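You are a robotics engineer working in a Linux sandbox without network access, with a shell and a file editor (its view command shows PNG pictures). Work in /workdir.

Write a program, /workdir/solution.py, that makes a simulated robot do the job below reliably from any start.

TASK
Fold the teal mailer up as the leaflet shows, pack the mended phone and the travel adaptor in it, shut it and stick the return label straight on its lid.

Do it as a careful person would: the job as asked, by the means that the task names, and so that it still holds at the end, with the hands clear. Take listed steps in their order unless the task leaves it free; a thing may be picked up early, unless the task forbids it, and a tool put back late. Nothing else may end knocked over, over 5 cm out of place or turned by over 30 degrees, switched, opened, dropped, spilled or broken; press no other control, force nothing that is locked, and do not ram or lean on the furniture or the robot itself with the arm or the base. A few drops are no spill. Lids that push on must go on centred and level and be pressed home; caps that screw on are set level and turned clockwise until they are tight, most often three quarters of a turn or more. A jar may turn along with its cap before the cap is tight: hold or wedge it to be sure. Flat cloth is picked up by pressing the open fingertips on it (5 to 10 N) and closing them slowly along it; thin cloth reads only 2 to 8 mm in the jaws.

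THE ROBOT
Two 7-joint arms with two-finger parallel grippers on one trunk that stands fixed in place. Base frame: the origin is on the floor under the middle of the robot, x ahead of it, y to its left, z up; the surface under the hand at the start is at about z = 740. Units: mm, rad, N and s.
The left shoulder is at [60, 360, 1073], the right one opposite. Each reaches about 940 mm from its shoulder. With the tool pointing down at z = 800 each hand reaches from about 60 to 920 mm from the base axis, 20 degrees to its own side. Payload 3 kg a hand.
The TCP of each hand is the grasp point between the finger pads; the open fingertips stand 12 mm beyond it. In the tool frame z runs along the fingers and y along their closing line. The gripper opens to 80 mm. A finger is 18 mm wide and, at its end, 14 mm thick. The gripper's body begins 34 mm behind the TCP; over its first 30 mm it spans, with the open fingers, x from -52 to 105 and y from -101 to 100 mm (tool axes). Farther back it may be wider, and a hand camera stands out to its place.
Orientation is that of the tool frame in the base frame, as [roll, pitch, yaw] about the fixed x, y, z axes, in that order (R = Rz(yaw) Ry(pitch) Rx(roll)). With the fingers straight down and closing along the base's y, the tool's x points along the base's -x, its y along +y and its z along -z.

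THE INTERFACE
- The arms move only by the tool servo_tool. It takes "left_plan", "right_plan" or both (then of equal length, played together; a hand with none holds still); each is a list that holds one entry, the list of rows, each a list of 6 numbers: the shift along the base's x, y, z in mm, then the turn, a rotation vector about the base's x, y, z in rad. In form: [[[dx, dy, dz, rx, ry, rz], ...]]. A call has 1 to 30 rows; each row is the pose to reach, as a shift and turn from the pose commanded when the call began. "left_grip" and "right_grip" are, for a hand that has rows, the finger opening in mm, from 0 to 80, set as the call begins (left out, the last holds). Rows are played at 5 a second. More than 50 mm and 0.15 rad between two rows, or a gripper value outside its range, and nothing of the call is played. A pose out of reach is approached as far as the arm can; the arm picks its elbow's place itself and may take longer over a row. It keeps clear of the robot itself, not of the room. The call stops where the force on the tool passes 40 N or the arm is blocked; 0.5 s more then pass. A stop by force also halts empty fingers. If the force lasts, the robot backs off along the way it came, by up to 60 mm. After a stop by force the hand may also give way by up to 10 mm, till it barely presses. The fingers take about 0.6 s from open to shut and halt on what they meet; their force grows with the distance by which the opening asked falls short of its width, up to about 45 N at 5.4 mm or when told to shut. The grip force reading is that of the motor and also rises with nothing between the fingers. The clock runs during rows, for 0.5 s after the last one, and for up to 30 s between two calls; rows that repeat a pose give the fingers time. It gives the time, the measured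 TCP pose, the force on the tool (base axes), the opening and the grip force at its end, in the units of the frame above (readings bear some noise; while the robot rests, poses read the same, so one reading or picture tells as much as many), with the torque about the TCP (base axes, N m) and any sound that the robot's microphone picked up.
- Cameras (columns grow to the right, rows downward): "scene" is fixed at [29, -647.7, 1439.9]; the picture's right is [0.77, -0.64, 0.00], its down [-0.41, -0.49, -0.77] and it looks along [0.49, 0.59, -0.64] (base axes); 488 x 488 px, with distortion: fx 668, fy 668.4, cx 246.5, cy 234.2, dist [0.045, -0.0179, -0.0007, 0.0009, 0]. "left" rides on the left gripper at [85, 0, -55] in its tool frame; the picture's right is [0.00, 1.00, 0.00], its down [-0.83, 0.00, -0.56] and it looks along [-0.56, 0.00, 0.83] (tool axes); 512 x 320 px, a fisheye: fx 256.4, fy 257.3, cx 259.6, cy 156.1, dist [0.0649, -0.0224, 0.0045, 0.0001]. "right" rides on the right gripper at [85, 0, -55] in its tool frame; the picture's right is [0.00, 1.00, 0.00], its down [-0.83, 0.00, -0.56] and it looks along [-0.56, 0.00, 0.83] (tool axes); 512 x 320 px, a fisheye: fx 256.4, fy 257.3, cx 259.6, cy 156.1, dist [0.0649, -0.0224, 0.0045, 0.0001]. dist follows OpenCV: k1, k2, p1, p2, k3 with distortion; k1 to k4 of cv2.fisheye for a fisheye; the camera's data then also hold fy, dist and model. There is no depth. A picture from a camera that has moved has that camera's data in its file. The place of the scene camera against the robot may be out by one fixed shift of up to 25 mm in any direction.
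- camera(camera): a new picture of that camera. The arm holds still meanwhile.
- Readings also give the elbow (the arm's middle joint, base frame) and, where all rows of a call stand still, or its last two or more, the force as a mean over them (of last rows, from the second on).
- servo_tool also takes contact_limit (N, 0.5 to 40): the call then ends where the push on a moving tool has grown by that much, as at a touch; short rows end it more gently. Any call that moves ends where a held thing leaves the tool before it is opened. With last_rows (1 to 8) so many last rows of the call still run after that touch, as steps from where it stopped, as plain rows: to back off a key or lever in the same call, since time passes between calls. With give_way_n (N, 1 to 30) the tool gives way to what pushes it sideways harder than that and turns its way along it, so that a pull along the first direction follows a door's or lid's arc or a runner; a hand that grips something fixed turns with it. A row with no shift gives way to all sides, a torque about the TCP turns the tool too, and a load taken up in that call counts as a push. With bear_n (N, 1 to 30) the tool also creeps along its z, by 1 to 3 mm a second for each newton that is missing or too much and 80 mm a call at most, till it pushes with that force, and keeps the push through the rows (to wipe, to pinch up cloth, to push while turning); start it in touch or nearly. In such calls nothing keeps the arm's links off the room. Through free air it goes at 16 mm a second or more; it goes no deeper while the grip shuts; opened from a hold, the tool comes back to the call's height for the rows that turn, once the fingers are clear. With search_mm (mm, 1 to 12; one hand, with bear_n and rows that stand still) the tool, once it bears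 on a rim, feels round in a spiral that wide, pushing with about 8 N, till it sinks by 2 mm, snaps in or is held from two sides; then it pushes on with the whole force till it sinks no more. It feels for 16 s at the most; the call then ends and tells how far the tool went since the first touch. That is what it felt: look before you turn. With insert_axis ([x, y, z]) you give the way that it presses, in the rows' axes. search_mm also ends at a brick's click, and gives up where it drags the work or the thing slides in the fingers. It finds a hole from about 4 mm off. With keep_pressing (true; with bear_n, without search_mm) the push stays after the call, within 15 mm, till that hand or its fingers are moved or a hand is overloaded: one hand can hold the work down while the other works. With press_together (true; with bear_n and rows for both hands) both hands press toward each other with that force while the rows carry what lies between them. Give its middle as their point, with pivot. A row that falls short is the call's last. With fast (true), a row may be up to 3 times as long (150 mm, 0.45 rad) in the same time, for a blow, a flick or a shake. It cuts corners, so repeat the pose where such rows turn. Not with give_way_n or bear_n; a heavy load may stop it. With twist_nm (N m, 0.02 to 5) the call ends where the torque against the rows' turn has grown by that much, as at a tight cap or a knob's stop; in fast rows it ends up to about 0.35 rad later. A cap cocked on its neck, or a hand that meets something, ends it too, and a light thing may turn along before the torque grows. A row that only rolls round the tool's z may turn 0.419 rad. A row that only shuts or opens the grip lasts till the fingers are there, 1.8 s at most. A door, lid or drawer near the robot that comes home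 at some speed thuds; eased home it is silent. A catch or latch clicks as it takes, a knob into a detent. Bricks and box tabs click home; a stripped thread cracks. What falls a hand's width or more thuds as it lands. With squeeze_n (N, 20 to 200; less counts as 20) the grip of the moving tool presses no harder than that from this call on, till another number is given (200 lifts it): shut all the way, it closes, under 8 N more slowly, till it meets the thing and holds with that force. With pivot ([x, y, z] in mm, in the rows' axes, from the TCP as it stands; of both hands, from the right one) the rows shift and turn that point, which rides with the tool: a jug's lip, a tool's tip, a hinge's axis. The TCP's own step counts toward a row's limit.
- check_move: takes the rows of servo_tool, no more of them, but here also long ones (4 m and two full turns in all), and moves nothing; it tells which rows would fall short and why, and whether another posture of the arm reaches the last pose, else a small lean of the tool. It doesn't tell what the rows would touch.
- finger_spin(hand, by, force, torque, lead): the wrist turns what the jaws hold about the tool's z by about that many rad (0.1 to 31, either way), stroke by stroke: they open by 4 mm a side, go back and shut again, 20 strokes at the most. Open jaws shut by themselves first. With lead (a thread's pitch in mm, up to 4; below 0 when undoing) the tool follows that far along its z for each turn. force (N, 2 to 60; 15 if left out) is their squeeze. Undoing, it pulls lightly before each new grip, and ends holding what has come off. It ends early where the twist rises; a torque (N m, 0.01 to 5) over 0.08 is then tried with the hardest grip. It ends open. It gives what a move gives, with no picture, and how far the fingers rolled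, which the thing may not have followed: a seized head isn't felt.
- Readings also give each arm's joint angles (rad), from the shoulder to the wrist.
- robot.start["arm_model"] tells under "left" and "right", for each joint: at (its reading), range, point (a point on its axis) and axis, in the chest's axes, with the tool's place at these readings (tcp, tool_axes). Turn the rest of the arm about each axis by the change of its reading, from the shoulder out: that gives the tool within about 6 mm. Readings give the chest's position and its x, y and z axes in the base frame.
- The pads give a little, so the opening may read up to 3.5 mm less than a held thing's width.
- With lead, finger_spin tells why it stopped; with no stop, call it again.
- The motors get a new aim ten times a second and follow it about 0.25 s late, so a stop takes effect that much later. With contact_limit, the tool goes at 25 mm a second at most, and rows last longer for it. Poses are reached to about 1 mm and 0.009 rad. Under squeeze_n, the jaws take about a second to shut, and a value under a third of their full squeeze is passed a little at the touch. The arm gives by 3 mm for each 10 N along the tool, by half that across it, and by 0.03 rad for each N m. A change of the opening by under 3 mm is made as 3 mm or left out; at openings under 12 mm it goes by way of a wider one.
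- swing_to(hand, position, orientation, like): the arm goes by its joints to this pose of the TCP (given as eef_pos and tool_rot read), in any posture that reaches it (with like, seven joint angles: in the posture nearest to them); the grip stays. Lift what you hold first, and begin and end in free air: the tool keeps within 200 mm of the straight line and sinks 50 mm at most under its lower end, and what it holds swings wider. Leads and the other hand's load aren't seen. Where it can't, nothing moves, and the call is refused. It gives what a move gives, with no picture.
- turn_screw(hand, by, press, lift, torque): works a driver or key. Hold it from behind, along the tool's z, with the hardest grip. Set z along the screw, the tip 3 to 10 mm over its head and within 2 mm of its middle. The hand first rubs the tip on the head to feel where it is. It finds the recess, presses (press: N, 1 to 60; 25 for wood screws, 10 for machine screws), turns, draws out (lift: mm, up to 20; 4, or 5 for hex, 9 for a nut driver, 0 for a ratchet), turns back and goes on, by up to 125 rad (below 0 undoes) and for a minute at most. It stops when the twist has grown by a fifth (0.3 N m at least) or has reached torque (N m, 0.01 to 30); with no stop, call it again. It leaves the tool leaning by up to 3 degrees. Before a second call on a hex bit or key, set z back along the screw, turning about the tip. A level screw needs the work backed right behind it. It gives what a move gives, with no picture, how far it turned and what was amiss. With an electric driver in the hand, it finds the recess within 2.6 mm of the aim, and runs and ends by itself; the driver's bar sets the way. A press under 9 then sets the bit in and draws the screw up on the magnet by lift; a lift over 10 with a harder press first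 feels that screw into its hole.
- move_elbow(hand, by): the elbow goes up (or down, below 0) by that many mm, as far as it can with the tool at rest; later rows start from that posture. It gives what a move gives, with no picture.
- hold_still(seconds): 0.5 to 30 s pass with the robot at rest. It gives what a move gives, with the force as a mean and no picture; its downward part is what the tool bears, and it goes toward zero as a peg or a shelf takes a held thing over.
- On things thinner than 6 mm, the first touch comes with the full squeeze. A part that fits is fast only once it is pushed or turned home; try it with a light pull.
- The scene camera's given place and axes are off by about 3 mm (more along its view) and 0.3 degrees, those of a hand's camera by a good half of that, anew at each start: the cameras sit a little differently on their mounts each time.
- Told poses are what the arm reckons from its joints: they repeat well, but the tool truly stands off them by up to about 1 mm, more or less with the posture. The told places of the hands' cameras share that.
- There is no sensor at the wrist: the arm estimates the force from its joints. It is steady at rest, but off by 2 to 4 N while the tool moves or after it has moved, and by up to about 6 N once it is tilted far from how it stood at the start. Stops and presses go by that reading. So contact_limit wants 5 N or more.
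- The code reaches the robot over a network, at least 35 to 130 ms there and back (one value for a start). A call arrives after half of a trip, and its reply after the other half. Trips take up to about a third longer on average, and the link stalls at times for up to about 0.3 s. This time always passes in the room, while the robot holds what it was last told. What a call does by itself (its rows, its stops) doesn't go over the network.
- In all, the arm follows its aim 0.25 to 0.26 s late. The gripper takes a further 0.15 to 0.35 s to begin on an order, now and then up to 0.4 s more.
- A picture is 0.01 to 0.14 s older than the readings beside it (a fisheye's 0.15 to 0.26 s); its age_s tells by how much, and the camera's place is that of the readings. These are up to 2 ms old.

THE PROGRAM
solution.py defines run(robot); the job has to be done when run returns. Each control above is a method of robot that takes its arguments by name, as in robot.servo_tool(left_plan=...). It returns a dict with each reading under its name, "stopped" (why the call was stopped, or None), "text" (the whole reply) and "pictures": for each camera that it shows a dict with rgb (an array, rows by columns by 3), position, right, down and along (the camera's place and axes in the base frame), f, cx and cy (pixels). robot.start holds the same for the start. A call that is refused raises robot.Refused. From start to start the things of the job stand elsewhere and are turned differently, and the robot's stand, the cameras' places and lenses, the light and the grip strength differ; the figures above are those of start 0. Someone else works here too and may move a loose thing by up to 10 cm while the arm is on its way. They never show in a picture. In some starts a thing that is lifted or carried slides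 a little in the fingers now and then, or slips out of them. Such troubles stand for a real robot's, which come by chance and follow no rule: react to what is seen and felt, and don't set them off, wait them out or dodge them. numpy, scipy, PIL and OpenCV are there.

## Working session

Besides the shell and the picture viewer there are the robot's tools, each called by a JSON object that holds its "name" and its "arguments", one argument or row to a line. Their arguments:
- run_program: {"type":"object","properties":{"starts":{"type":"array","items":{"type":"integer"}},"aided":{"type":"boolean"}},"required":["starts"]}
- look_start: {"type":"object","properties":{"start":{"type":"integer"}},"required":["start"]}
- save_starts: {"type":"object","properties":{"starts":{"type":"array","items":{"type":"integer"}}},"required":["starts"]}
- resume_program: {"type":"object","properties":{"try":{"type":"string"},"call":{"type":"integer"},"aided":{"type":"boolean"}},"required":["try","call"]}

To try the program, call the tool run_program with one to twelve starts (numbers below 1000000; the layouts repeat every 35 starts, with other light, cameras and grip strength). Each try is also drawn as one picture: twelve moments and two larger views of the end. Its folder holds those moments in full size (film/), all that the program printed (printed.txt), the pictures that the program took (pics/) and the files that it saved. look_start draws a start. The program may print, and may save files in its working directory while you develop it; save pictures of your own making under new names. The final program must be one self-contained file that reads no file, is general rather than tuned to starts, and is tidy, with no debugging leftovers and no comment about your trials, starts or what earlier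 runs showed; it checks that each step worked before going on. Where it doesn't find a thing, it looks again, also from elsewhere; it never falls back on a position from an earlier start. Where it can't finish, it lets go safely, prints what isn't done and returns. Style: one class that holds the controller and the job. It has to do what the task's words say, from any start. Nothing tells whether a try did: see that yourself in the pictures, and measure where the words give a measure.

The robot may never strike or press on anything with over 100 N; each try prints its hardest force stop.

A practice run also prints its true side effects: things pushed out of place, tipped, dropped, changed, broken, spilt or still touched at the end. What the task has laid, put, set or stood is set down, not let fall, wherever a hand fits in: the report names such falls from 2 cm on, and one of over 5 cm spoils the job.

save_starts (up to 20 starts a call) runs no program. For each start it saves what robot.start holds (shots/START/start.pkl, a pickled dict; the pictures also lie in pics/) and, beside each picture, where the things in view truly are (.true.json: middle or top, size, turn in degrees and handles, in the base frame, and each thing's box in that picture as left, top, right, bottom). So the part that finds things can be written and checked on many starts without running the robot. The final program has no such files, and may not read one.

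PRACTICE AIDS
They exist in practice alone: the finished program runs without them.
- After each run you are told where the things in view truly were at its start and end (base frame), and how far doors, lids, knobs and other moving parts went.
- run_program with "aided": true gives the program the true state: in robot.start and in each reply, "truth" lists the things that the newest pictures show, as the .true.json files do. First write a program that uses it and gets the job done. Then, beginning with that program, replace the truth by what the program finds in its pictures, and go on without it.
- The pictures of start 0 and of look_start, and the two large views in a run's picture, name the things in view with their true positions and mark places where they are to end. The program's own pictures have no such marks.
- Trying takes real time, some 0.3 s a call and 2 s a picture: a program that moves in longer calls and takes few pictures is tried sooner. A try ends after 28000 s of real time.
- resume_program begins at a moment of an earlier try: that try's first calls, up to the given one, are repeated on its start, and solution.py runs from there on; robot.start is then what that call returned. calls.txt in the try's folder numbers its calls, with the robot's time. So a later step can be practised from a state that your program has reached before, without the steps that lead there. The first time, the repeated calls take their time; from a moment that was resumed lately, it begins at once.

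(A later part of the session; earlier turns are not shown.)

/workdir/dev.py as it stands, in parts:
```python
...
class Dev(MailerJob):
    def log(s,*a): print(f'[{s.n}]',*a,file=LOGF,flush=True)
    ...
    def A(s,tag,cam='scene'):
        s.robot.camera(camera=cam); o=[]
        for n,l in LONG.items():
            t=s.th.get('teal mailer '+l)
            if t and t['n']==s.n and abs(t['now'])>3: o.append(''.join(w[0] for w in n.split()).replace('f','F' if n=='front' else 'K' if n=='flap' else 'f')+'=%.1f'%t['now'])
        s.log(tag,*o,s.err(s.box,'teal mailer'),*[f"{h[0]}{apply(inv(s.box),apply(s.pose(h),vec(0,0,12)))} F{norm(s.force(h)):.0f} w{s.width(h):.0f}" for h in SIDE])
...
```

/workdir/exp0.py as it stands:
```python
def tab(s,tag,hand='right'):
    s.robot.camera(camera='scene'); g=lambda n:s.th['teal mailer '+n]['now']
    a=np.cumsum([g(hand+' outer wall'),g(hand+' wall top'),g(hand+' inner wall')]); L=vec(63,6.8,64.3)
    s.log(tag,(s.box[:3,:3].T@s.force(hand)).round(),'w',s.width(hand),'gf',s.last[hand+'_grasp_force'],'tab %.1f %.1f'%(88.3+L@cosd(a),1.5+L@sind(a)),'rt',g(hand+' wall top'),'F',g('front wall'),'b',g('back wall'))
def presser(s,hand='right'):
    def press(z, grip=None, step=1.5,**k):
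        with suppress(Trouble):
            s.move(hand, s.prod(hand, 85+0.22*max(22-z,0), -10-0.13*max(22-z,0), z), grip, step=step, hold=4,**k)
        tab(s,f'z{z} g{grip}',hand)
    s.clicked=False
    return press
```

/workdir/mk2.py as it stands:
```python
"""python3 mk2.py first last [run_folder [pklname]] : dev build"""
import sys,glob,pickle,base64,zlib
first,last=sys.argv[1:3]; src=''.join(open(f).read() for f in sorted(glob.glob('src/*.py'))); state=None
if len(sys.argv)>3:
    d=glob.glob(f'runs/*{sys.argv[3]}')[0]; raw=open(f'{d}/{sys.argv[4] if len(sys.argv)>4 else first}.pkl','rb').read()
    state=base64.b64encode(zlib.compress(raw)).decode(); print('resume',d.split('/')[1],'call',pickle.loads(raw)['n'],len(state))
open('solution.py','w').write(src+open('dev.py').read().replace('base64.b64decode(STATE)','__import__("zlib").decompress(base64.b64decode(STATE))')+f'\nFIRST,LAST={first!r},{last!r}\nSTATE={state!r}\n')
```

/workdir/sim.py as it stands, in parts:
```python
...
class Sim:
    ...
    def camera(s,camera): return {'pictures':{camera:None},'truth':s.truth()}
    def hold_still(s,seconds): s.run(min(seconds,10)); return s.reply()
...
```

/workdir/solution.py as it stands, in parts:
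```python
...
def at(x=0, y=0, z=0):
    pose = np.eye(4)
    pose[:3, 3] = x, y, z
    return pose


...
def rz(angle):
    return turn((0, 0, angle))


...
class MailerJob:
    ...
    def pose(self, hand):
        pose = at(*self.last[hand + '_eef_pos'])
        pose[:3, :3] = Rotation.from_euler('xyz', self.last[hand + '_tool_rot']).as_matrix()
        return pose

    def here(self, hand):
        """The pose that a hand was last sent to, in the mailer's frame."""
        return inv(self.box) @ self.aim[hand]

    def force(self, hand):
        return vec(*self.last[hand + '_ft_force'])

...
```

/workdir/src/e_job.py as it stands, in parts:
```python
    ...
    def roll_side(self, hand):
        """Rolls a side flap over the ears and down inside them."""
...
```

View /tmp/m.png

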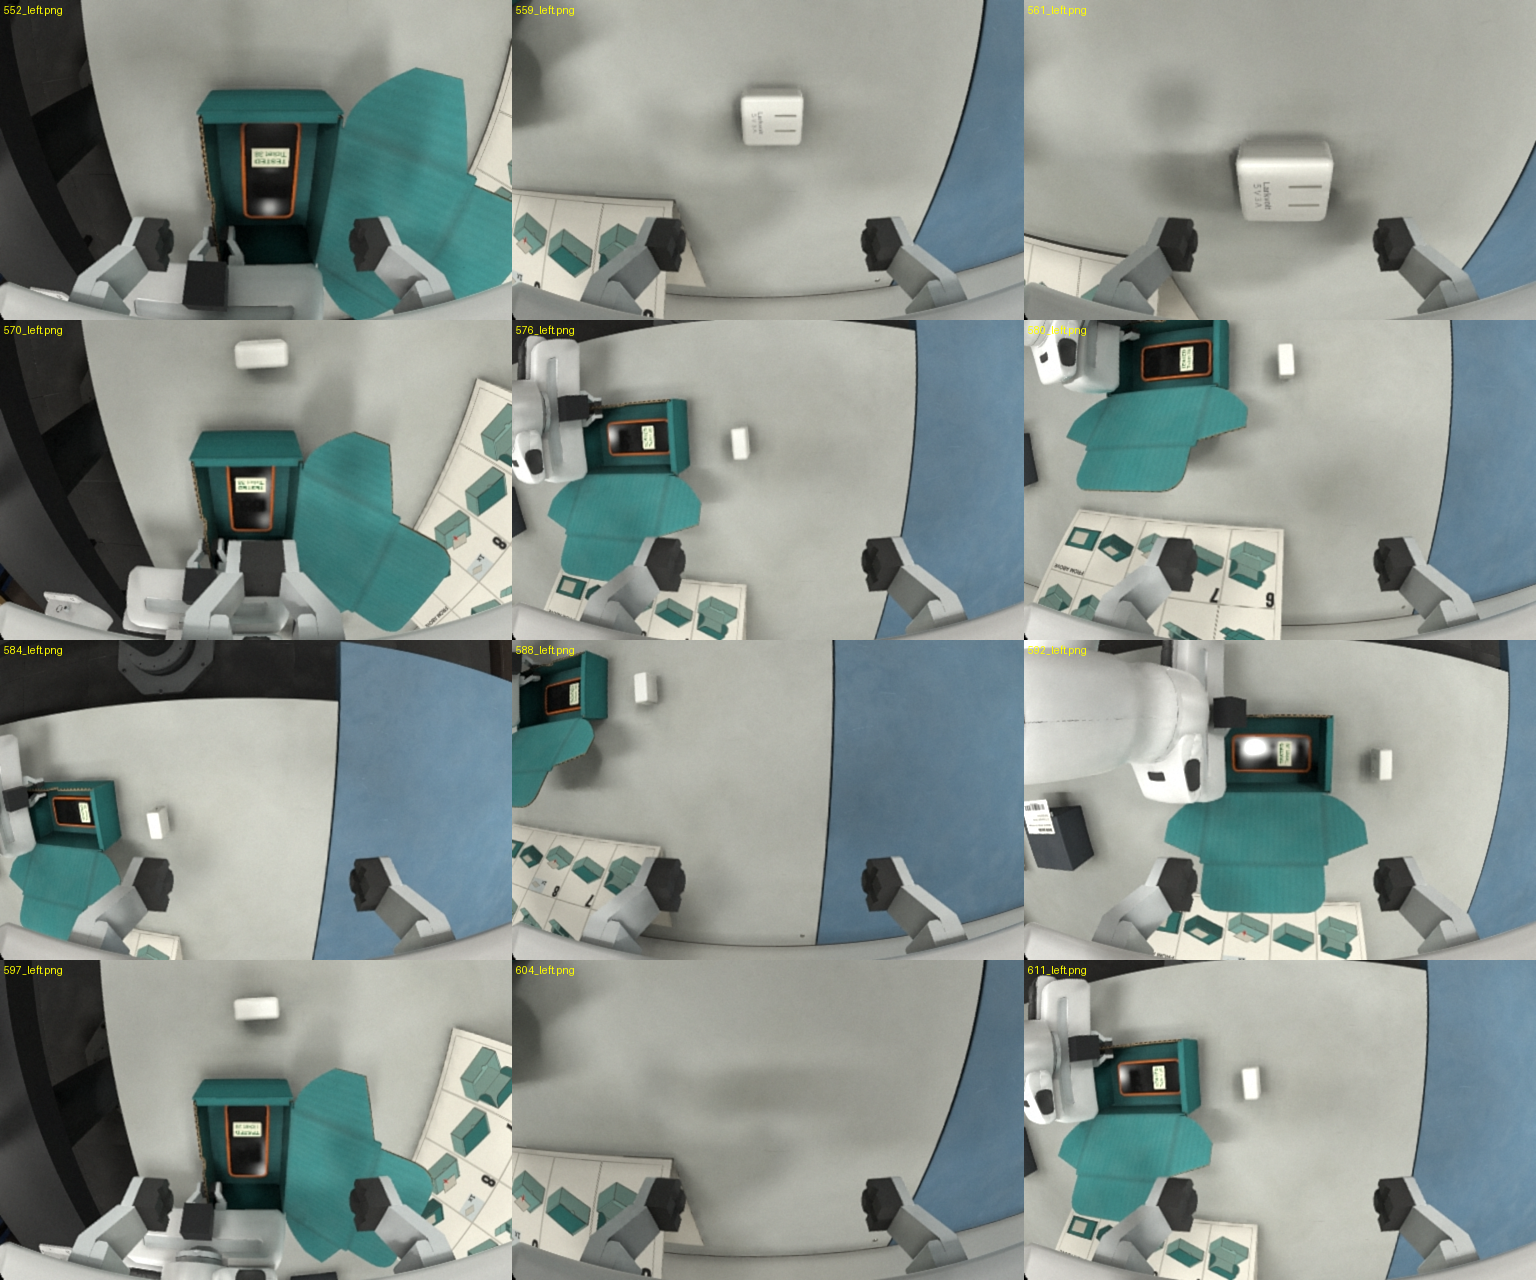

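View /workdir/runs/164_start10509/film.png

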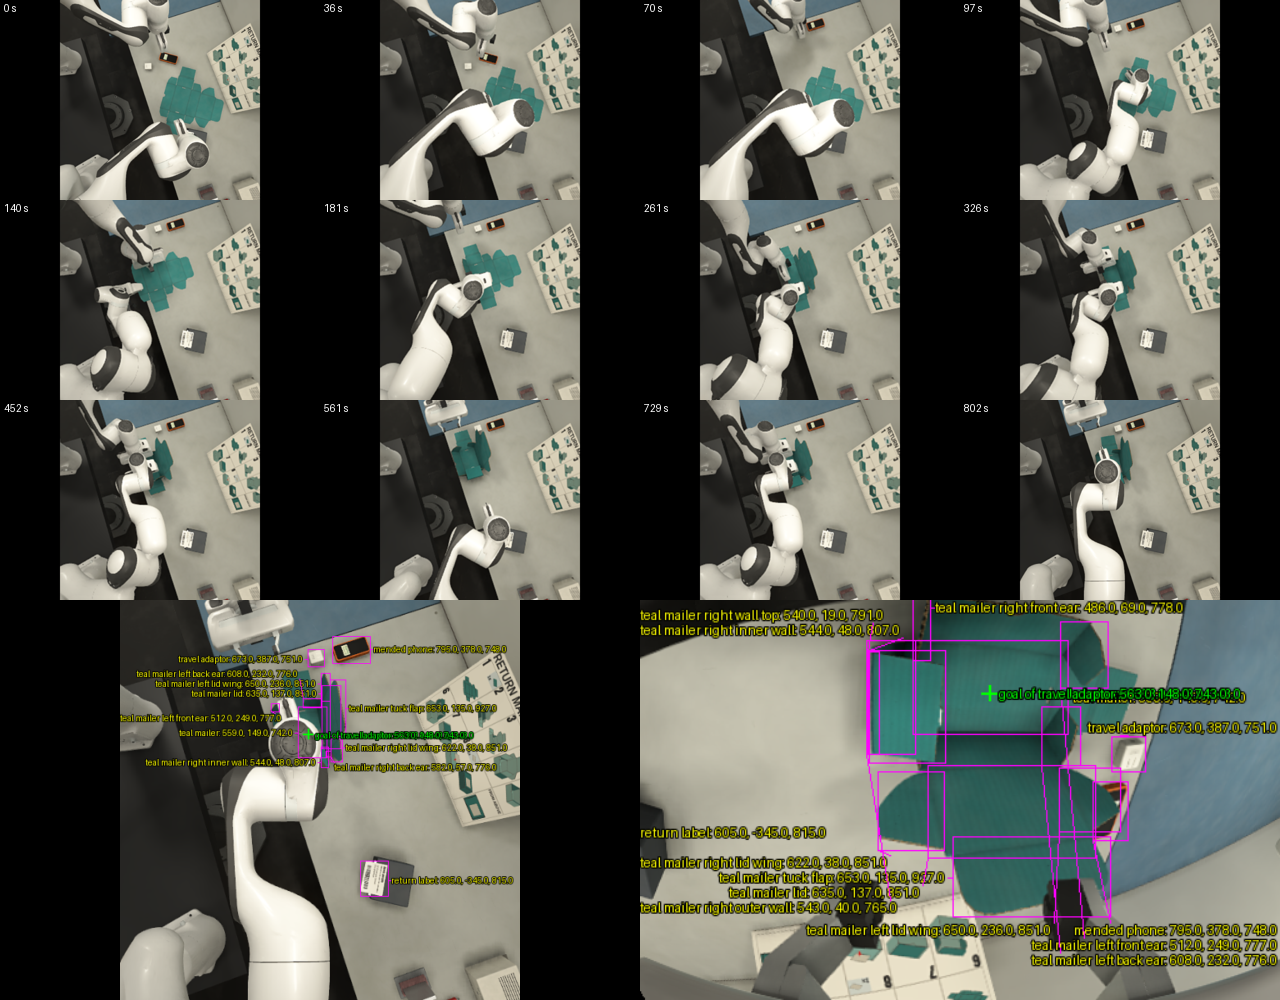

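```bash
cd /workdir && sed -n '290,440p' runs/164_start10509/calls.txt | awk '{printf "%s:%s:%s ", $1,$2,substr($4,1,5)}'; echo; sed -n 45,140p src/b_arms.py; sed -n 141,290p src/b_arms.py
```

```text
290:468.4:servo 291:469.6:servo 292:469.7:check 293:471.5:servo 294:473.0:swing 295:473.1:check 296:474.5:servo 297:474.6:camer 298:474.9:check 299:476.3:servo 300:480.1:swing 301:480.2:check 302:482.1:servo 303:483.9:servo 304:488.7:servo 305:490.7:servo 306:492.5:servo 307:494.3:servo 308:495.9:servo 309:497.5:servo 310:499.3:servo 311:500.9:servo 312:502.7:servo 313:504.3:servo 314:506.1:servo 315:507.4:servo 316:507.5:check 317:509.3:servo 318:510.5:swing 319:510.6:check 320:511.9:servo 321:512.0:camer 322:512.7:check 323:514.0:servo 324:517.0:swing 325:517.0:check 326:519.2:servo 327:522.0:servo 328:523.8:servo 329:527.2:servo 330:528.4:servo 331:532.4:servo 332:535.6:servo 333:538.0:servo 334:540.0:servo 335:541.4:servo 336:543.4:servo 337:545.9:servo 338:547.6:servo 339:549.0:servo 340:549.1:check 341:551.1:servo 342:552.9:servo 343:554.8:servo 344:554.9:check 345:556.9:servo 346:559.3:swing 347:559.4:check 348:560.8:servo 349:564.2:swing 350:564.4:check 351:565.7:servo 352:565.8:camer 353:567.1:check 354:568.5:servo 355:570.2:swing 356:570.3:check 357:571.3:servo 358:571.4:camer 359:574.5:check 360:575.5:servo 361:577.8:swing 362:577.9:check 363:580.0:servo 364:581.6:servo 365:583.4:servo 366:585.0:servo 367:587.0:servo 368:588.5:servo 369:590.1:servo 370:591.2:servo 371:592.9:servo 372:592.9:check 373:594.3:servo 374:597.1:swing 375:597.2:check 376:599.2:servo 377:600.8:servo 378:602.0:servo 379:603.8:servo 380:605.6:servo 381:607.4:servo 382:609.2:servo 383:610.9:servo 384:612.9:servo 385:614.5:servo 386:616.1:servo 387:617.9:servo 388:619.5:servo 389:621.3:servo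 390:622.5:servo 391:622.6:check 392:624.7:servo 393:626.1:swing 394:626.2:check 395:627.6:servo 396:627.7:camer 397:628.0:check 398:629.4:servo 399:633.0:swing 400:633.0:check 401:635.0:servo 402:636.8:servo 403:641.6:servo 404:643.6:servo 405:645.7:servo 406:647.5:servo 407:649.7:servo 408:651.3:servo 409:652.9:servo 410:654.5:servo 411:656.2:servo 412:657.8:servo 413:659.6:servo 414:660.8:servo 415:660.9:check 416:662.7:servo 417:664.6:swing 418:664.7:check 419:666.8:servo 420:666.9:camer 421:668.1:check 422:669.5:servo 423:670.5:swing 424:670.5:check 425:671.6:servo 426:671.7:camer 427:672.8:check 428:673.8:servo 429:674.9:swing 430:674.9:check 431:676.1:servo 432:676.2:camer 433:678.7:servo 434:678.8:check 435:679.9:servo 436:681.7:servo 437:683.1:servo 438:683.2:check 439:685.2:servo 440:687.2:swing 
    def rows_along(self, paths, step, turn_step):
        """Cuts the hands' paths into rows that keep in step and slow down at the end."""
        count = max(len(path) for path in paths.values())
        paths = {hand: [self.aim[hand]] + path + path[-1:] * (count - len(path))
                 for hand, path in paths.items()}
        legs = np.array([[step_to(a, b) for a, b in zip(path, path[1:])]
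                         for path in paths.values()])
        lengths = norm(legs[..., :3], axis=2).max(0)
        angles = np.degrees(norm(legs[..., 3:], axis=2).max(0))
        cost = np.maximum(np.maximum(lengths / step, angles / turn_step), 1e-6)
        marks = np.r_[0, np.cumsum(cost)]
        tail = vec(0, 0.12, 0.42, 1.02) if lengths[-1] / cost[-1] > 12 else vec(0)
        tail = marks[-1] - tail[tail < marks[-1]][::-1]
        rows = []
        for mark in np.r_[np.linspace(0, tail[0], int(tail[0] - 1e-6) + 2)[1:-1], tail]:
            leg = min(np.searchsorted(marks, mark, 'right') - 1, count - 1)
            rows.append({hand: between(path[leg], path[leg + 1], (mark - marks[leg]) / cost[leg])
                         for hand, path in paths.items()})
        return rows

    def go(self, paths, grips=None, step=45, turn_step=8, hold=0, frame=None, load=False,
           slack=4, **options):
        """Moves hands through poses (in the mailer's frame unless another is given).

        With load, the call's stop for a thing that has left the jaws raises Trouble; so does an
        end more than slack short of the last pose.
        """
        frame = self.box if frame is None else frame
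        paths = {hand: list(frame @ np.reshape(path, (-1, 4, 4))) for hand, path in paths.items()}
        rows = self.rows_along(paths, step, turn_step)
        rows += rows[-1:] * hold
        restarts = 0
        while rows:
            count = 20 if len(rows) > 30 else len(rows)
            plans = {hand: np.array([step_to(self.aim[hand], row[hand]) for row in rows[:count]])
                     for hand in paths}
            far = np.max([norm(plan[:, 3:], axis=1) for plan in plans.values()], 0) > 2.9
            count = max(far.argmax(), 1) if far.any() else count
            self.last = self.robot.servo_tool(
                **{hand + '_plan': [plan[:count].tolist()] for hand, plan in plans.items()},
                **{hand + '_grip': grip for hand, grip in (grips or {}).items()}, **options)
            stopped, short = self.last['stopped'], 'out of reach' in self.last['text']
            self.clicked |= 'click' in self.last['text']
            for hand in paths:
                astray = stopped or short or 'bear_n' in options
                self.aim[hand] = self.pose(hand) if astray else rows[count - 1][hand]
            misses = [max(apart(self.aim[hand], row[hand]) for hand in paths)
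                      for row in rows[:count]]
            if stopped and 'held thing' in stopped and not load and restarts < 4:
                restarts, count = restarts + 1, np.argmin(misses)
            elif stopped and 'contact_limit' in options:
                return
            elif stopped:
                raise Trouble(stopped)
            elif short and 'other arm' in self.last['text'] and restarts < 3:
                self.make_way(hand if restarts == 1 else OTHER[hand])
                restarts, count = restarts + 1, np.argmin(misses)
            elif short and misses[-1] > slack:
                raise Trouble('a pose is out of reach')
            elif short and misses[-1] > 4:
                return
            rows = rows[count:]

    def make_way(self, hand):
        """Lowers an arm's elbow, which takes it outward and away from the other arm."""
        if self.last[hand + '_elbow'][2] > 1150:
            with suppress(self.robot.Refused):
                self.last = self.robot.move_elbow(hand=hand, by=-20)

    def move(self, hand, path, grip=None, **options):
        self.go({hand: path}, None if grip is None else {hand: grip}, **options)

    def jaws(self, hand, grip, hold=3):
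        """Opens or shuts a hand. That ends a push of the hand, so its aim is read anew."""
        self.move(hand, self.here(hand), grip, hold=hold)
        if norm(self.force(hand)) < 5 and norm(step_to(self.aim[hand], self.pose(hand))[:3]) > 2.5:
            self.aim[hand] = self.pose(hand)

    def lift(self, hand, by, grip=None, **options):
        self.move(hand, at(z=by) @ self.here(hand), grip, **options)

    def withdraw(self, hand, by):
        self.move(hand, self.here(hand) @ at(z=-by))

    def rise(self, hand, height):
        """Takes a hand up; where the arm can't go straight, outward or with the fingers down."""
        if self.aim[hand][2, 3] >= height - 1:
            return
        top = at(z=height - self.aim[hand][2, 3]) @ self.aim[hand]
        upright = at(*top[:3, 3]) @ tool(yaw_of(top))
        ends = (at(y=-SIDE[hand] * out) @ end for out in (0, 60, 120) for end in (top, upright))
        end = next((end for end in ends if self.can_follow(hand, [end])), upright)
        self.move(hand, end, frame=np.eye(4), slack=np.inf)

    # ---------------------------------------------------------------- postures

    def links(self, hand, joints):
        """For many sets of joint angles: the tool's place and axes, the joints' points and axes."""
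        model, points, axes = self.arm_model[hand], [], []
        chain = np.tile(self.chest, (len(joints), 1, 1))
        for angle, rest, point, axis in zip(joints.T, model['at'], np.array(model['point']),
                                            np.array(model['axis'])):
            points.append(chain[:, :3, :3] @ point + chain[:, :3, 3])
            axes.append(chain[:, :3, :3] @ axis)
            link = np.tile(np.eye(4), (len(joints), 1, 1))
            link[:, :3, :3] = Rotation.from_rotvec(np.outer(angle - rest, axis)).as_matrix()
            link[:, :3, 3] = point - link[:, :3, :3] @ point
            chain = chain @ link
        return (chain[:, :3, :3] @ model['tcp'] + chain[:, :3, 3],
                chain[:, :3, :3] @ np.transpose(model['tool_axes']),
                np.stack(points, 1), np.stack(axes, 1))

    def track(self, hand, joints, pose, rounds):
        """Draws many sets of joint angles toward a tool pose; gives them and their misses."""
        for _ in range(rounds):
            place, attitude, points, axes = self.links(hand, joints)
            miss = np.c_[(pose[:3, 3] - place) / 400,
                         Rotation.from_matrix(pose[:3, :3] @ attitude.swapaxes(1, 2)).as_rotvec()]
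            effect = np.concatenate([np.cross(axes, place[:, None] - points) / 400, axes], 2)
            damped = effect.swapaxes(1, 2) @ effect + 1e-3 * np.eye(6)
            change = (effect @ np.linalg.solve(damped, miss[..., None]))[..., 0]
            joints = joints + change / np.maximum(1, np.abs(change).max(1, keepdims=True) / 0.4)
        return joints, norm(miss, axis=1)

    def arm_balls(self, hand, joints):
        """Middles of balls along an arm from its elbow to its hand."""
        place, attitude, points, axes = self.links(hand, joints)
        elbow, wrist, along = points[:, 3], points[:, 4], attitude[:, :, 2]
        return np.stack([elbow, (elbow + wrist) / 2, (elbow + 3 * wrist) / 4, wrist,
                         wrist - 70 * axes[:, 5], wrist - 45 * axes[:, 5] + (elbow - wrist) / 3,
                         place - 235 * along, place - 150 * along], 1)

    def postures_for(self, hand, path):
        """Joint angles from which an arm can follow a path, with their scores, the best first.

        Good ones keep off the joints' ends, the other arm and the table, with the elbow outside.
        """
        low, high = np.transpose(self.arm_model[hand]['range'])
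        now = vec(*self.last[hand + '_joint angles'])
        scatter = np.random.default_rng(0).normal(0, 1, (150, 7)) * (1, 0.6, 1, 0.2, 0.9, 0.5, 1.6)
        joints = np.vstack([now, vec(0.3, 0.2, 0.1, 2.2, 0, 0.7, -0.7) + scatter])
        joints = self.track(hand, joints, path[0], 30)[0]
        middle = (low + high) / 2
        first = joints = (joints - middle + np.pi) % (2 * np.pi) - np.pi + middle
        other = self.arm_balls(OTHER[hand], np.array([self.last[OTHER[hand] + '_joint angles']]))[0]
        margin, outside, free = (np.full(len(joints), enough) for enough in (0.4, 0.0, 150.0))
        beside = np.clip(220 - SIDE[hand] * self.box[1, 3], 330, 500)
        for a, b in zip(path[:1] + path, path):
            step = step_to(a, b)
            count = int(max(norm(step[:3]) / 40, np.degrees(norm(step[3:])) / 8)) + 1
            for k in range(count):
                joints, miss = self.track(hand, joints, between(a, b, (k + 1) / count), 3)
                balls = self.arm_balls(hand, joints)
                room = np.minimum(joints - low - 0.35 * np.eye(7)[3], high - joints).min(1)
                margin = np.minimum(margin, room - 20 * np.maximum(miss - 0.005, 0))
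                sideways = -SIDE[hand] * balls[:, 0, 1]
                outside = np.min([outside, sideways - beside, 550 - sideways,
                                  balls[:, 0, 2] - 1180], 0)
                free = np.min([free, norm(balls[:, :, None] - other, axis=3).min((1, 2)) - 110,
                               balls[:, :6, 2].min(1) - self.TABLE - 65], 0)
        score = (margin + outside / 600 + np.minimum(free / 100, 0.5 + free / 600)
                 - 0.03 * norm(first - now, axis=1))
        ranking = []
        for k in np.argsort(-score):
            if all(norm(first[k] - posture) > 1.3 for posture, _ in ranking):
                ranking.append((first[k], score[k]))
        return ranking

    def can_follow(self, hand, path):
        rows = [step_to(self.aim[hand], pose).tolist() for pose in path[:30]]
        with suppress(self.robot.Refused):
            return 'short' not in self.robot.check_move(**{hand + '_plan': [rows]})['text']
        return True

    def swing(self, hand, pose, posture, splits=0):
        """Takes a hand to a pose in free air by the arm's joints; tells whether there was a way.

        With splits, a swing that is refused as a whole is made in halves.
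        """
        try:
            self.last = self.robot.swing_to(
                hand=hand, position=pose[:3, 3].tolist(), like=posture.tolist(),
                orientation=Rotation.from_matrix(pose[:3, :3]).as_euler('xyz').tolist())
        except self.robot.Refused:
            if not splits:
                return False
            halfway = (posture[None] + self.last[hand + '_joint angles']) / 2
            via = at(30, 0, 20) @ between(self.aim[hand], pose, 0.5)
            via[:3, :3] = self.links(hand, halfway)[1][0]
            return (self.swing(hand, via, self.track(hand, halfway, via, 10)[0][0], splits - 1)
                    and self.swing(hand, pose, posture, splits - 1))
        self.aim[hand] = self.pose(hand)
        if 'held thing' in (self.last['stopped'] or ''):
            return self.swing(hand, pose, posture, splits)
        if self.last['stopped']:
            raise Trouble(self.last['stopped'])
        return True

    def bend_elbow(self, hand, pose):
        """Takes a stretched arm to a near pose by its joints, so that it bends the right way."""
        joints = np.array([self.last[hand + '_joint angles']])
        if joints[0, 3] < 0.7:
            joints[0, 3] = 1
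            self.swing(hand, pose, self.track(hand, joints, pose, 30)[0][0])

    def poise(self, hand, path, height):
        """Takes a hand above a path (base frame); tells whether the arm can follow it."""
        top = at(z=max(height - path[0][2, 3], 0)) @ path[0]
        self.rise(hand, height)
        tried = []
        for out, splits in ((0, 0), (100, 0), (200, 0), (0, 2), (100, 2), (200, 2), (50, 3)):
            stage = at(0, -SIDE[hand] * out, out / 4) @ top
            ranking = self.postures_for(hand, [stage, top] + path)
            for posture, score in ranking[:2]:
                if score > ranking[0][1] - 0.3 and self.swing(hand, stage, posture, splits):
                    if self.can_follow(hand, [top] + path):
                        return True
                    tried.append((score, stage, posture))
            if len(tried) > 1:
                self.swing(hand, *max(tried, key=lambda choice: choice[0])[1:], 2)
                break
        return False

    def reach(self, hand, path, grip=None, height=None, frame=None):
        """Takes a hand from above to the start of a path, in a posture that suits all of it."""
        height = height or self.travel_height
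        path = list((self.box if frame is None else frame) @ np.array(path))
        for slack in (np.inf, 4):
            self.poise(hand, path, height)
            self.move(hand, [at(z=max(height - path[0][2, 3], 0)) @ path[0], path[0]], grip,
                      frame=np.eye(4), slack=slack)
            if apart(self.aim[hand], path[0]) < 4:
                return

    def home(self, hand):
        """Puts a hand out of the way on its own side."""
        y = self.box[1, 3] / 2 - SIDE[hand] * 300
        self.reach(hand, [at(540, y, 980) @ tool(180)], frame=np.eye(4))
```

```bash
cd /workdir && cat > exp.py <<'E'
def experiment(s):
    s.chest = at(*s.last['chest position']) if 'chest position' in s.last else s.chest
    s.log('START',s.last['text'][:600])
    if 'right_eef_pos' not in s.last: s.last=s.robot.hold_still(seconds=0.5)
    s.robot.camera(camera='right'); t=s.th['teal mailer']; s.box=at(*t['centre'][:2],740)@rz(t['yaw']); s.clamp_height=s.pose('left')[2,3]
    s.log('box',t['centre'],t['yaw'])
    s.A('begin','right'); mv=s.move
    def move(hand,path,grip=None,**k):
        try: mv(hand,path,grip,**k)
        finally:
            if 'reach' in s.last['text'] or s.last['stopped']: s.log('TEXT',s.last['text'][:500])
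            if s.here(hand)[2,3]<130: s.A('m '+hand,'right'); s.log('   F',(s.box[:3,:3].T@s.force(hand)).round(),np.round(s.last['right_joint angles'],2),np.round(s.last['left_joint angles'],2))
    s.move=move
    try: s.roll_side('right')
    except Trouble as e: s.log(e)
    del s.move
E
python3 mk2.py experiment experiment 158_start4217 roll_right && cat exp0.py exp.py >> solution.py; sed -n '/def retreat\|def recover\|def attempt\|def run(self\|def regroup/,$p' src/e_job.py | head -5; grep -n "    def " src/e_job.py | tail -12
```

```text
resume 158_start4217 call 370 198820
    def recover(self):
        """Frees the hands, but for a sound hold on mailer or label, and finds the mailer anew."""
        if self.holder and not 1.2 < self.width(self.holder) < 5.5:
            self.holder = None
        self.free_hands(keep=(self.holder, self.label_hand))
686:    def label_offset(self, place):
690:        def model(x):
700:    def stick_label(self):
704:        def lay(*tilts):
707:        def tack(x, y, z):
748:    def clear_table(self):
755:    def clear_hand(self, hand):
772:    def free_hands(self, keep=()):
777:    def recover(self):
790:    def stages(self):
809:    def attempt(self, name, steps):
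822:    def work(self):
```

{"name": "resume_program", "arguments": {
  "try": "164_start10509",
  "call": 321,
  "aided": true
}}

```text
start 10509: the program ran to its end; ended at 556 s after 40 calls; force stops 0; side effects: ret box front is still touched; ret box left front ear is still touched; ret box left back ear is still touched; ret box right side is still touched; ret box right inner is still touched; ret box right roll is still touched; picture: runs/165_start10509/film.png
truly, at the start (base frame, mm): teal mailer middle [658.0, -114.0, 741.0], turned -125.0 degrees; mended phone middle [674.0, 173.0, 748.0], turned -125.0 degrees; teal mailer inside top [662.0, -117.0, 743.0], turned -125.0 degrees; travel adaptor middle [529.0, 161.0, 751.0], turned -106.0 degrees; return label middle [605.0, -345.0, 815.0], turned -121.0 degrees; label feeder middle [649.0, -371.0, 777.0], turned -121.0 degrees; teal mailer right inner wall middle [551.0, -270.0, 741.0], turned to -0.0 degrees (shut 90.0, open 0.0); teal mailer right wall top middle [571.0, -242.0, 741.0], turned to -0.0 degrees (shut 90.0, open 0.0); teal mailer right outer wall middle [590.0, -213.0, 741.0], turned to -0.0 degrees (shut 90.0, open 0.0); teal mailer right back ear middle [665.0, -249.0, 741.0], turned to 0.0 degrees (shut 90.0, open 0.0); teal mailer right front ear middle [530.0, -157.0, 741.0], turned to -0.0 degrees (shut 90.0, open 0.0); teal mailer left front ear middle [652.0, 21.0, 741.0], turned to -0.0 degrees (shut 90.0, open 0.0); teal mailer right lid wing middle [737.0, -290.0, 741.0], turned to 0.0 degrees (shut 90.0, open 0.0); teal mailer left inner wall middle [765.0, 41.0, 741.0], turned to -0.0 degrees (shut 90.0, open 0.0); teal mailer left wall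 top middle [746.0, 13.0, 741.0], turned to -0.0 degrees (shut 90.0, open 0.0); teal mailer back wall middle [727.0, -161.0, 741.0], turned to -0.0 degrees (shut 90.0, open 0.0)
truly, at the end (base frame, mm): teal mailer middle [533.0, 138.0, 742.0], turned -92.0 degrees; mended phone middle [795.0, 378.0, 748.0], turned -90.0 degrees; teal mailer inside top [537.0, 138.0, 743.0], turned -92.0 degrees; travel adaptor middle [673.0, 387.0, 751.0], turned -91.0 degrees; return label middle [605.0, -345.0, 815.0], turned -121.0 degrees; teal mailer right outer wall middle [531.0, 50.0, 773.0], turned to 90.4 degrees (shut 90.0, open 0.0); teal mailer right inner wall middle [531.0, 56.0, 777.0], turned to 112.8 degrees (shut 90.0, open 0.0); teal mailer right front ear middle [503.0, 54.0, 771.0], turned to 89.9 degrees (shut 90.0, open 0.0); teal mailer left front ear middle [507.0, 228.0, 771.0], turned to 79.9 degrees (shut 90.0, open 0.0); teal mailer right wall top middle [531.0, 53.0, 806.0], turned to 67.1 degrees (shut 90.0, open 0.0); teal mailer right back ear middle [559.0, 52.0, 771.0], turned to 89.9 degrees (shut 90.0, open 0.0); teal mailer left back ear middle [564.0, 227.0, 771.0], turned to 77.5 degrees (shut 90.0, open 0.0); teal mailer left outer wall middle [536.0, 258.0, 742.0], turned to 0.6 degrees (shut 90.0, open 0.0); teal mailer left wall top middle [537.0, 293.0, 742.0], turned to 0.0 degrees (shut 90.0, open 0.0); teal mailer front wall middle [482.0, 139.0, 773.0], turned to 91.2 degrees (shut 90.0, open 0.0); teal mailer left lid wing middle [586.0, 237.0, 854.0], turned to -0.2 degrees (shut 90.0, open 0.0)
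truly, parts that move: teal mailer right inner wall turns from 90 (shut) to 0 (open) degrees: -0 at the start, -0.1 to 112.8 on the way, 112.8 at the end; teal mailer right wall top turns from 90 (shut) to 0 (open) degrees: -0 at the start, -0.1 to 98.9 on the way, 67.1 at the end; teal mailer right outer wall turns from 90 (shut) to 0 (open) degrees: -0 at the start, -1.5 to 90.4 on the way, 90.4 at the end; teal mailer right back ear turns from 90 (shut) to 0 (open) degrees: 0 at the start, -1.6 to 146.1 on the way, 89.9 at the end; teal mailer right front ear turns from 90 (shut) to 0 (open) degrees: -0 at the start, -1.2 to 135.2 on the way, 89.9 at the end; teal mailer left front ear turns from 90 (shut) to 0 (open) degrees: -0 at the start, -0.4 to 144.8 on the way, 79.9 at the end; teal mailer right lid wing turns from 90 (shut) to 0 (open) degrees: 0 at the start, -15 to 0.4 on the way, -3.5 at the end; teal mailer left inner wall turns from 90 (shut) to 0 (open) degrees: -0 at the start, -0 to -0 on the way, 0 at the end
The mailer is folded, packed, shut and labelled.
```

```bash
cd /workdir && cp final_v3.py solution.py; cut -c1-520 runs/165_start10509/log.txt | tail -60
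```

```text
[370] START taken
[371] box [532.0, 139.0, 742.0] -92.0
[372] begin F=90.8 b=90.5 lfe=83.0 lbe=80.4 rw=-3.5 (0.0 0.0 0.0) l[-73.9 -29.9  51.5] F20 w46 r[113.4  19.2 228.7] F4 w80
[378] m right F=90.9 b=90.5 lfe=82.8 lbe=80.3 ro=43.3 (0.0 0.0 0.0) l[-74.  -29.8  51.4] F19 w46 r[225.1  -9.8  44.3] F2 w0
[378]    F [ 2. -1. -0.] [-0.7  0.9  0.8  2.4 -1.   0.   1. ] [-0.   0.7 -0.1  2.3  1.4  1.4  0.2]
[380] m right F=91.0 lfe=82.8 lbe=80.3 rfe=89.0 rbe=88.9 rw=-3.5 ro=82.2 rt=3.4 (0.0 0.0 0.0) l[-74.  -29.7  51.4] F19 w46 r[111.9  -9.8  94.6] F5 w0
[380]    F [ 5. -1.  0.] [-0.3  0.7  0.9  2.2 -0.9  0.3  1.2] [-0.   0.7 -0.1  2.3  1.4  1.4  0.2]
[382] m right F=91.0 lfe=82.7 lbe=80.3 rfe=90.0 rbe=90.0 rw=-3.5 ro=90.4 rt=6.4 ri=5.0 (0.0 0.0 0.0) l[-74.8 -29.8  51.7] F20 w46 r[111.9 -10.1  95.1] F3 w40
[382]    F [ 3. -1.  0.] [-0.3  0.7  0.9  2.2 -0.8  0.3  1.2] [-0.   0.7 -0.1  2.3  1.4  1.4  0.2]
[384] m right F=91.1 lfe=82.6 lbe=80.2 rfe=89.9 rbe=89.9 rw=-3.5 ro=90.3 rt=98.9 ri=35.5 (0.0 0.0 0.0) l[-74.2 -29.4  51.5] F20 w46 r[ 75.8 -10.   39.4] F4 w40
[384]    F [-1. -2.  3.] [ 0.   0.8  0.7  1.9 -0.9  0.6  1.3] [-0.   0.7 -0.1  2.3  1.4  1.4  0.2]
[386] m right F=91.1 b=90.6 lfe=82.6 lbe=80.2 rfe=89.8 rbe=89.8 ro=90.3 rt=98.7 ri=47.8 (0.0 0.0 0.0) l[-74.2 -29.4  51.4] F20 w46 r[ 76.2 -10.3  28.4] F4 w40
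[386]    F [ 1. -1.  4.] [ 0.1  0.9  0.7  1.9 -0.8  0.7  1.3] [-0.   0.7 -0.1  2.3  1.4  1.4  0.2]
[388] m right F=91.1 b=90.6 lfe=82.6 lbe=80.2 rfe=89.8 rbe=89.8 ro=90.3 rt=98.5 ri=53.5 (0.0 0.0 0.0) l[-74.2 -29.4  51.4] F19 w46 r[ 76.  -10.6  20. ] F18 w40
[388]    F [ 1. -2. 18.] [ 0.1  0.9  0.7  1.9 -0.8  0.7  1.3] [-0.   0.7 -0.1  2.2  1.4  1.4  0.2]
[390] m right F=91.2 b=90.7 lfe=82.4 lbe=80.1 rfe=90.0 rbe=90.0 ro=90.4 rt=98.7 ri=53.2 (0.0 0.0 0.0) l[-74.3 -29.4  51.4] F21 w46 r[ 75.9 -10.6  19.9] F35 w40
[390]    F [ 2. -4. 34.] [ 0.1  0.9  0.7  1.9 -0.8  0.7  1.3] [-0.   0.7 -0.1  2.2  1.4  1.4  0.2]
[392] m right F=91.2 b=90.7 lfe=82.3 lbe=80.0 rfe=89.4 rbe=89.4 ro=88.8 rt=96.9 ri=49.7 (0.0 0.0 0.0) l[-74.3 -29.3  51.3] F20 w46 r[ 75.6 -10.5  27.8] F2 w40
[392]    F [ 1. -1.  1.] [ 0.1  0.9  0.7  1.9 -0.8  0.7  1.3] [-0.   0.7 -0.1  2.3  1.4  1.4  0.2]
[394] m right F=91.2 lfe=82.3 lbe=80.0 rfe=89.4 rbe=89.4 rw=-3.5 ro=89.1 rt=97.8 ri=63.2 (0.0 0.0 0.0) l[-74.2 -29.2  51.3] F20 w46 r[ 80.2 -10.4  27.5] F3 w25
[394]    F [-3.  1.  0.] [ 0.1  0.9  0.7  1.9 -0.8  0.7  1.3] [-0.   0.7 -0.1  2.2  1.4  1.4  0.2]
[396] m right F=91.2 lfe=82.3 lbe=80.0 rfe=89.4 rbe=89.4 rw=-3.5 ro=89.1 rt=97.8 ri=63.3 (0.0 0.0 0.0) l[-74.2 -29.2  51.3] F20 w46 r[ 80.4 -10.3  27. ] F9 w25
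[396]    F [-4. -2.  8.] [ 0.1  0.9  0.7  1.9 -0.8  0.7  1.3] [-0.   0.7 -0.1  2.2  1.4  1.4  0.2]
[398] m right F=91.2 lfe=80.0 lbe=77.7 rfe=89.5 rbe=89.5 rw=-3.5 ro=89.7 rt=84.8 ri=80.7 (-2.0 -1.1 0.0) l[-74.  -29.2  51.4] F19 w46 r[82.1 -9.8 27. ] F8 w18
[398]    F [-1. -3.  8.] [ 0.   0.9  0.7  1.9 -0.8  0.7  1.3] [-0.   0.7 -0.1  2.2  1.4  1.4  0.2]
[400] m right F=91.4 lfe=80.2 lbe=77.9 rfe=89.4 rbe=89.4 rw=-3.5 ro=88.6 rt=69.6 ri=92.5 (-1.0 -1.0 0.0) l[-74.5 -29.1  51.2] F19 w46 r[82.6 -9.6 28.3] F2 w27
[400]    F [ 2.  0. -1.] [ 0.   0.9  0.7  1.9 -0.8  0.7  1.3] [-0.   0.7 -0.1  2.2  1.4  1.4  0.2]
[402] m right F=91.3 lfe=80.3 lbe=78.0 rfe=89.4 rbe=89.4 ro=89.1 rt=74.7 ri=94.1 (-1.0 -1.0 0.0) l[-74.5 -29.1  51.3] F22 w46 r[ 85.9 -10.   21.9] F13 w27
[402]    F [ 4. -3. 12.] [ 0.1  0.9  0.7  1.9 -0.8  0.8  1.3] [-0.   0.7 -0.1  2.2  1.4  1.4  0.2]
[404] m right F=91.2 lfe=78.8 lbe=76.4 rfe=89.4 rbe=89.4 ro=89.4 rt=73.3 ri=99.7 (-2.0 -1.1 0.0) l[-74.2 -29.   51.3] F21 w46 r[ 85.8 -10.1  21.9] F12 w16
[404]    F [ 2. -1. 12.] [ 0.1  0.9  0.7  1.9 -0.8  0.8  1.3] [-0.   0.7 -0.1  2.2  1.4  1.4  0.2]
[406] m right F=91.3 lfe=78.7 lbe=76.3 rfe=89.4 rbe=89.4 ro=89.5 rt=71.5 ri=102.6 (-2.0 -1.1 0.0) l[-74.3 -28.9  51.3] F19 w46 r[ 84.9 -10.3  22.3] F3 w26
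[406]    F [ 2. -1.  2.] [ 0.1  0.9  0.7  1.9 -0.8  0.8  1.3] [-0.   0.7 -0.1  2.2  1.4  1.4  0.2]
[408] m right F=91.3 lfe=78.7 lbe=76.2 rfe=89.4 rbe=89.4 ro=89.5 rt=71.5 ri=102.5 (-3.0 -1.1 0.0) l[-74.3 -28.9  51.3] F19 w46 r[ 85.  -10.2  22.3] F3 w26
[408]    F [ 2. -1.  2.] [ 0.1  0.9  0.7  1.9 -0.8  0.8  1.3] [-0.   0.7 -0.1  2.2  1.4  1.4  0.2]
[410] m right F=91.2 lfe=79.9 lbe=77.5 rfe=89.9 rbe=89.9 ro=90.4 rt=67.1 ri=112.8 (-1.0 -1.0 0.0) l[-74.5 -29.1  51.5] F21 w46 r[86.5 -9.3 23. ] F6 w9
[410]    F [ 4. -3.  4.] [ 0.1  0.8  0.7  1.9 -0.8  0.8  1.3] [-0.   0.7 -0.1  2.2  1.4  1.4  0.2]
```

```bash
cd /workdir; tail -42 runs/165_start10509/calls.txt | grep -v camera | awk '{printf "%s:%s:%s ", $1,$2,substr($4,1,5)}'; echo; sed -n 748,850p src/e_job.py; ls runs/164_start10509/pics | grep png | tr '\n' ' ' | cut -c500-
```

```text
320:511.9:servo 324:512.4:check 325:513.8:servo 326:516.8:swing 327:516.8:check 328:519.0:servo 330:521.9:servo 332:523.8:servo 334:527.4:servo 336:528.7:servo 338:532.8:servo 340:536.1:servo 342:538.6:servo 344:540.8:servo 346:542.3:servo 348:544.4:servo 350:547.3:servo 352:548.8:servo 354:550.9:servo 356:553.1:servo 358:554.2:servo 360:556.3:servo 
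    def clear_table(self):
        self.lay_out()
        for name in sorted(('phone', 'adaptor'), key=lambda name: -self.things[name][0, 3]):
            self.park(name)

    # ---------------------------------------------------------------- the whole job

    def clear_hand(self, hand):
        """Sets down what a hand carries, opens it and takes it up and away."""
        gripping = self.last[hand + '_grasp_force'] > 15
        with suppress(Trouble, self.robot.Refused):
            if self.holder == hand:
                self.let_go(hand)
            elif gripping and 1.2 < self.width(hand) < 14:
                self.part(hand, 28, self.here(hand) @ at(z=-45))
            elif gripping and self.width(hand) > 35:
                self.lift(hand, self.TABLE + 12 - self.aim[hand][2, 3], contact_limit=8)
        with suppress(Trouble, self.robot.Refused):
            self.jaws(hand, np.clip(self.width(hand) + 16, 50, 80))
        with suppress(Trouble, self.robot.Refused):
            if self.aim[hand][2, 3] < 900:
                self.withdraw(hand, 60)
            self.rise(hand, self.travel_height)

    def free_hands(self, keep=()):
        for hand in sorted(('right', 'left'), key=lambda hand: hand == self.holder):
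            if hand not in keep:
                self.clear_hand(hand)

    def recover(self):
        """Frees the hands, but for a sound hold on mailer or label, and finds the mailer anew."""
        if self.holder and not 1.2 < self.width(self.holder) < 5.5:
            self.holder = None
        self.free_hands(keep=(self.holder, self.label_hand))
        if self.folds.get('front', 0) > 30:
            if not self.holder:
                self.home('right')
            loose = self.folds['right inner'] < 80 and not self.holder
            doubts = {name: (angle, 10) for name, angle in self.folds.items()}
            self.look(OTHER[self.holder or 'right'],
                      **{**doubts, **({'front': (60, 12), 'back': (69, 12)} if loose else {})})

    def stages(self):
        return {
            'find the things': [self.survey],
            'make room on the table': [self.clear_table],
            'fold the front wall': [self.fold_front],
            'fold the back wall': [self.fold_back],
            'turn in the left ears': [self.left_ears],
            'turn in the right ears': [self.right_ears],
            'lock the right wall': [self.raise_right, self.clamp_left, self.roll_right],
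            'lock the left wall': [self.raise_left, self.roll_left],
            'open the lid wide': [self.open_lid],
            'pack the phone': [self.pack_phone],
            'pack the adaptor': [self.pack_adaptor],
            'fold the left wing': [self.left_wing],
            'fold the right wing': [self.right_wing],
            'tuck the flap in': [self.hold_side, self.fold_flap, self.bend_flap_in, self.tuck_flap],
            'press the lid home': [self.press_lid],
            'stick the label on': [self.take_label, self.stick_label]}

    def attempt(self, name, steps):
        """Does a stage, with up to three goes; tells whether it worked."""
        for go in range(3):
            try:
                if go:
                    self.recover()
                for step in steps:
                    step()
                return True
            except (Trouble, self.robot.Refused) as trouble:
                print(f'Trouble while trying to {name}: {trouble}')
        return False

    def work(self):
        stages = self.stages()
        for number, (name, steps) in enumerate(stages.items()):
            if not self.attempt(name, steps):
                self.free_hands()
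                print('Not done:', ', '.join(list(stages)[number:]))
                return
        print('The mailer is folded, packed, shut and labelled.')


def run(robot):
    MailerJob(robot).work()
1_right.png 337_left.png 363_right.png 396_left.png 402_left.png 442_left.png 467_right.png 473_right.png 479_right.png 494_left.png 500_left.png 529_left.png 550_right.png 
```

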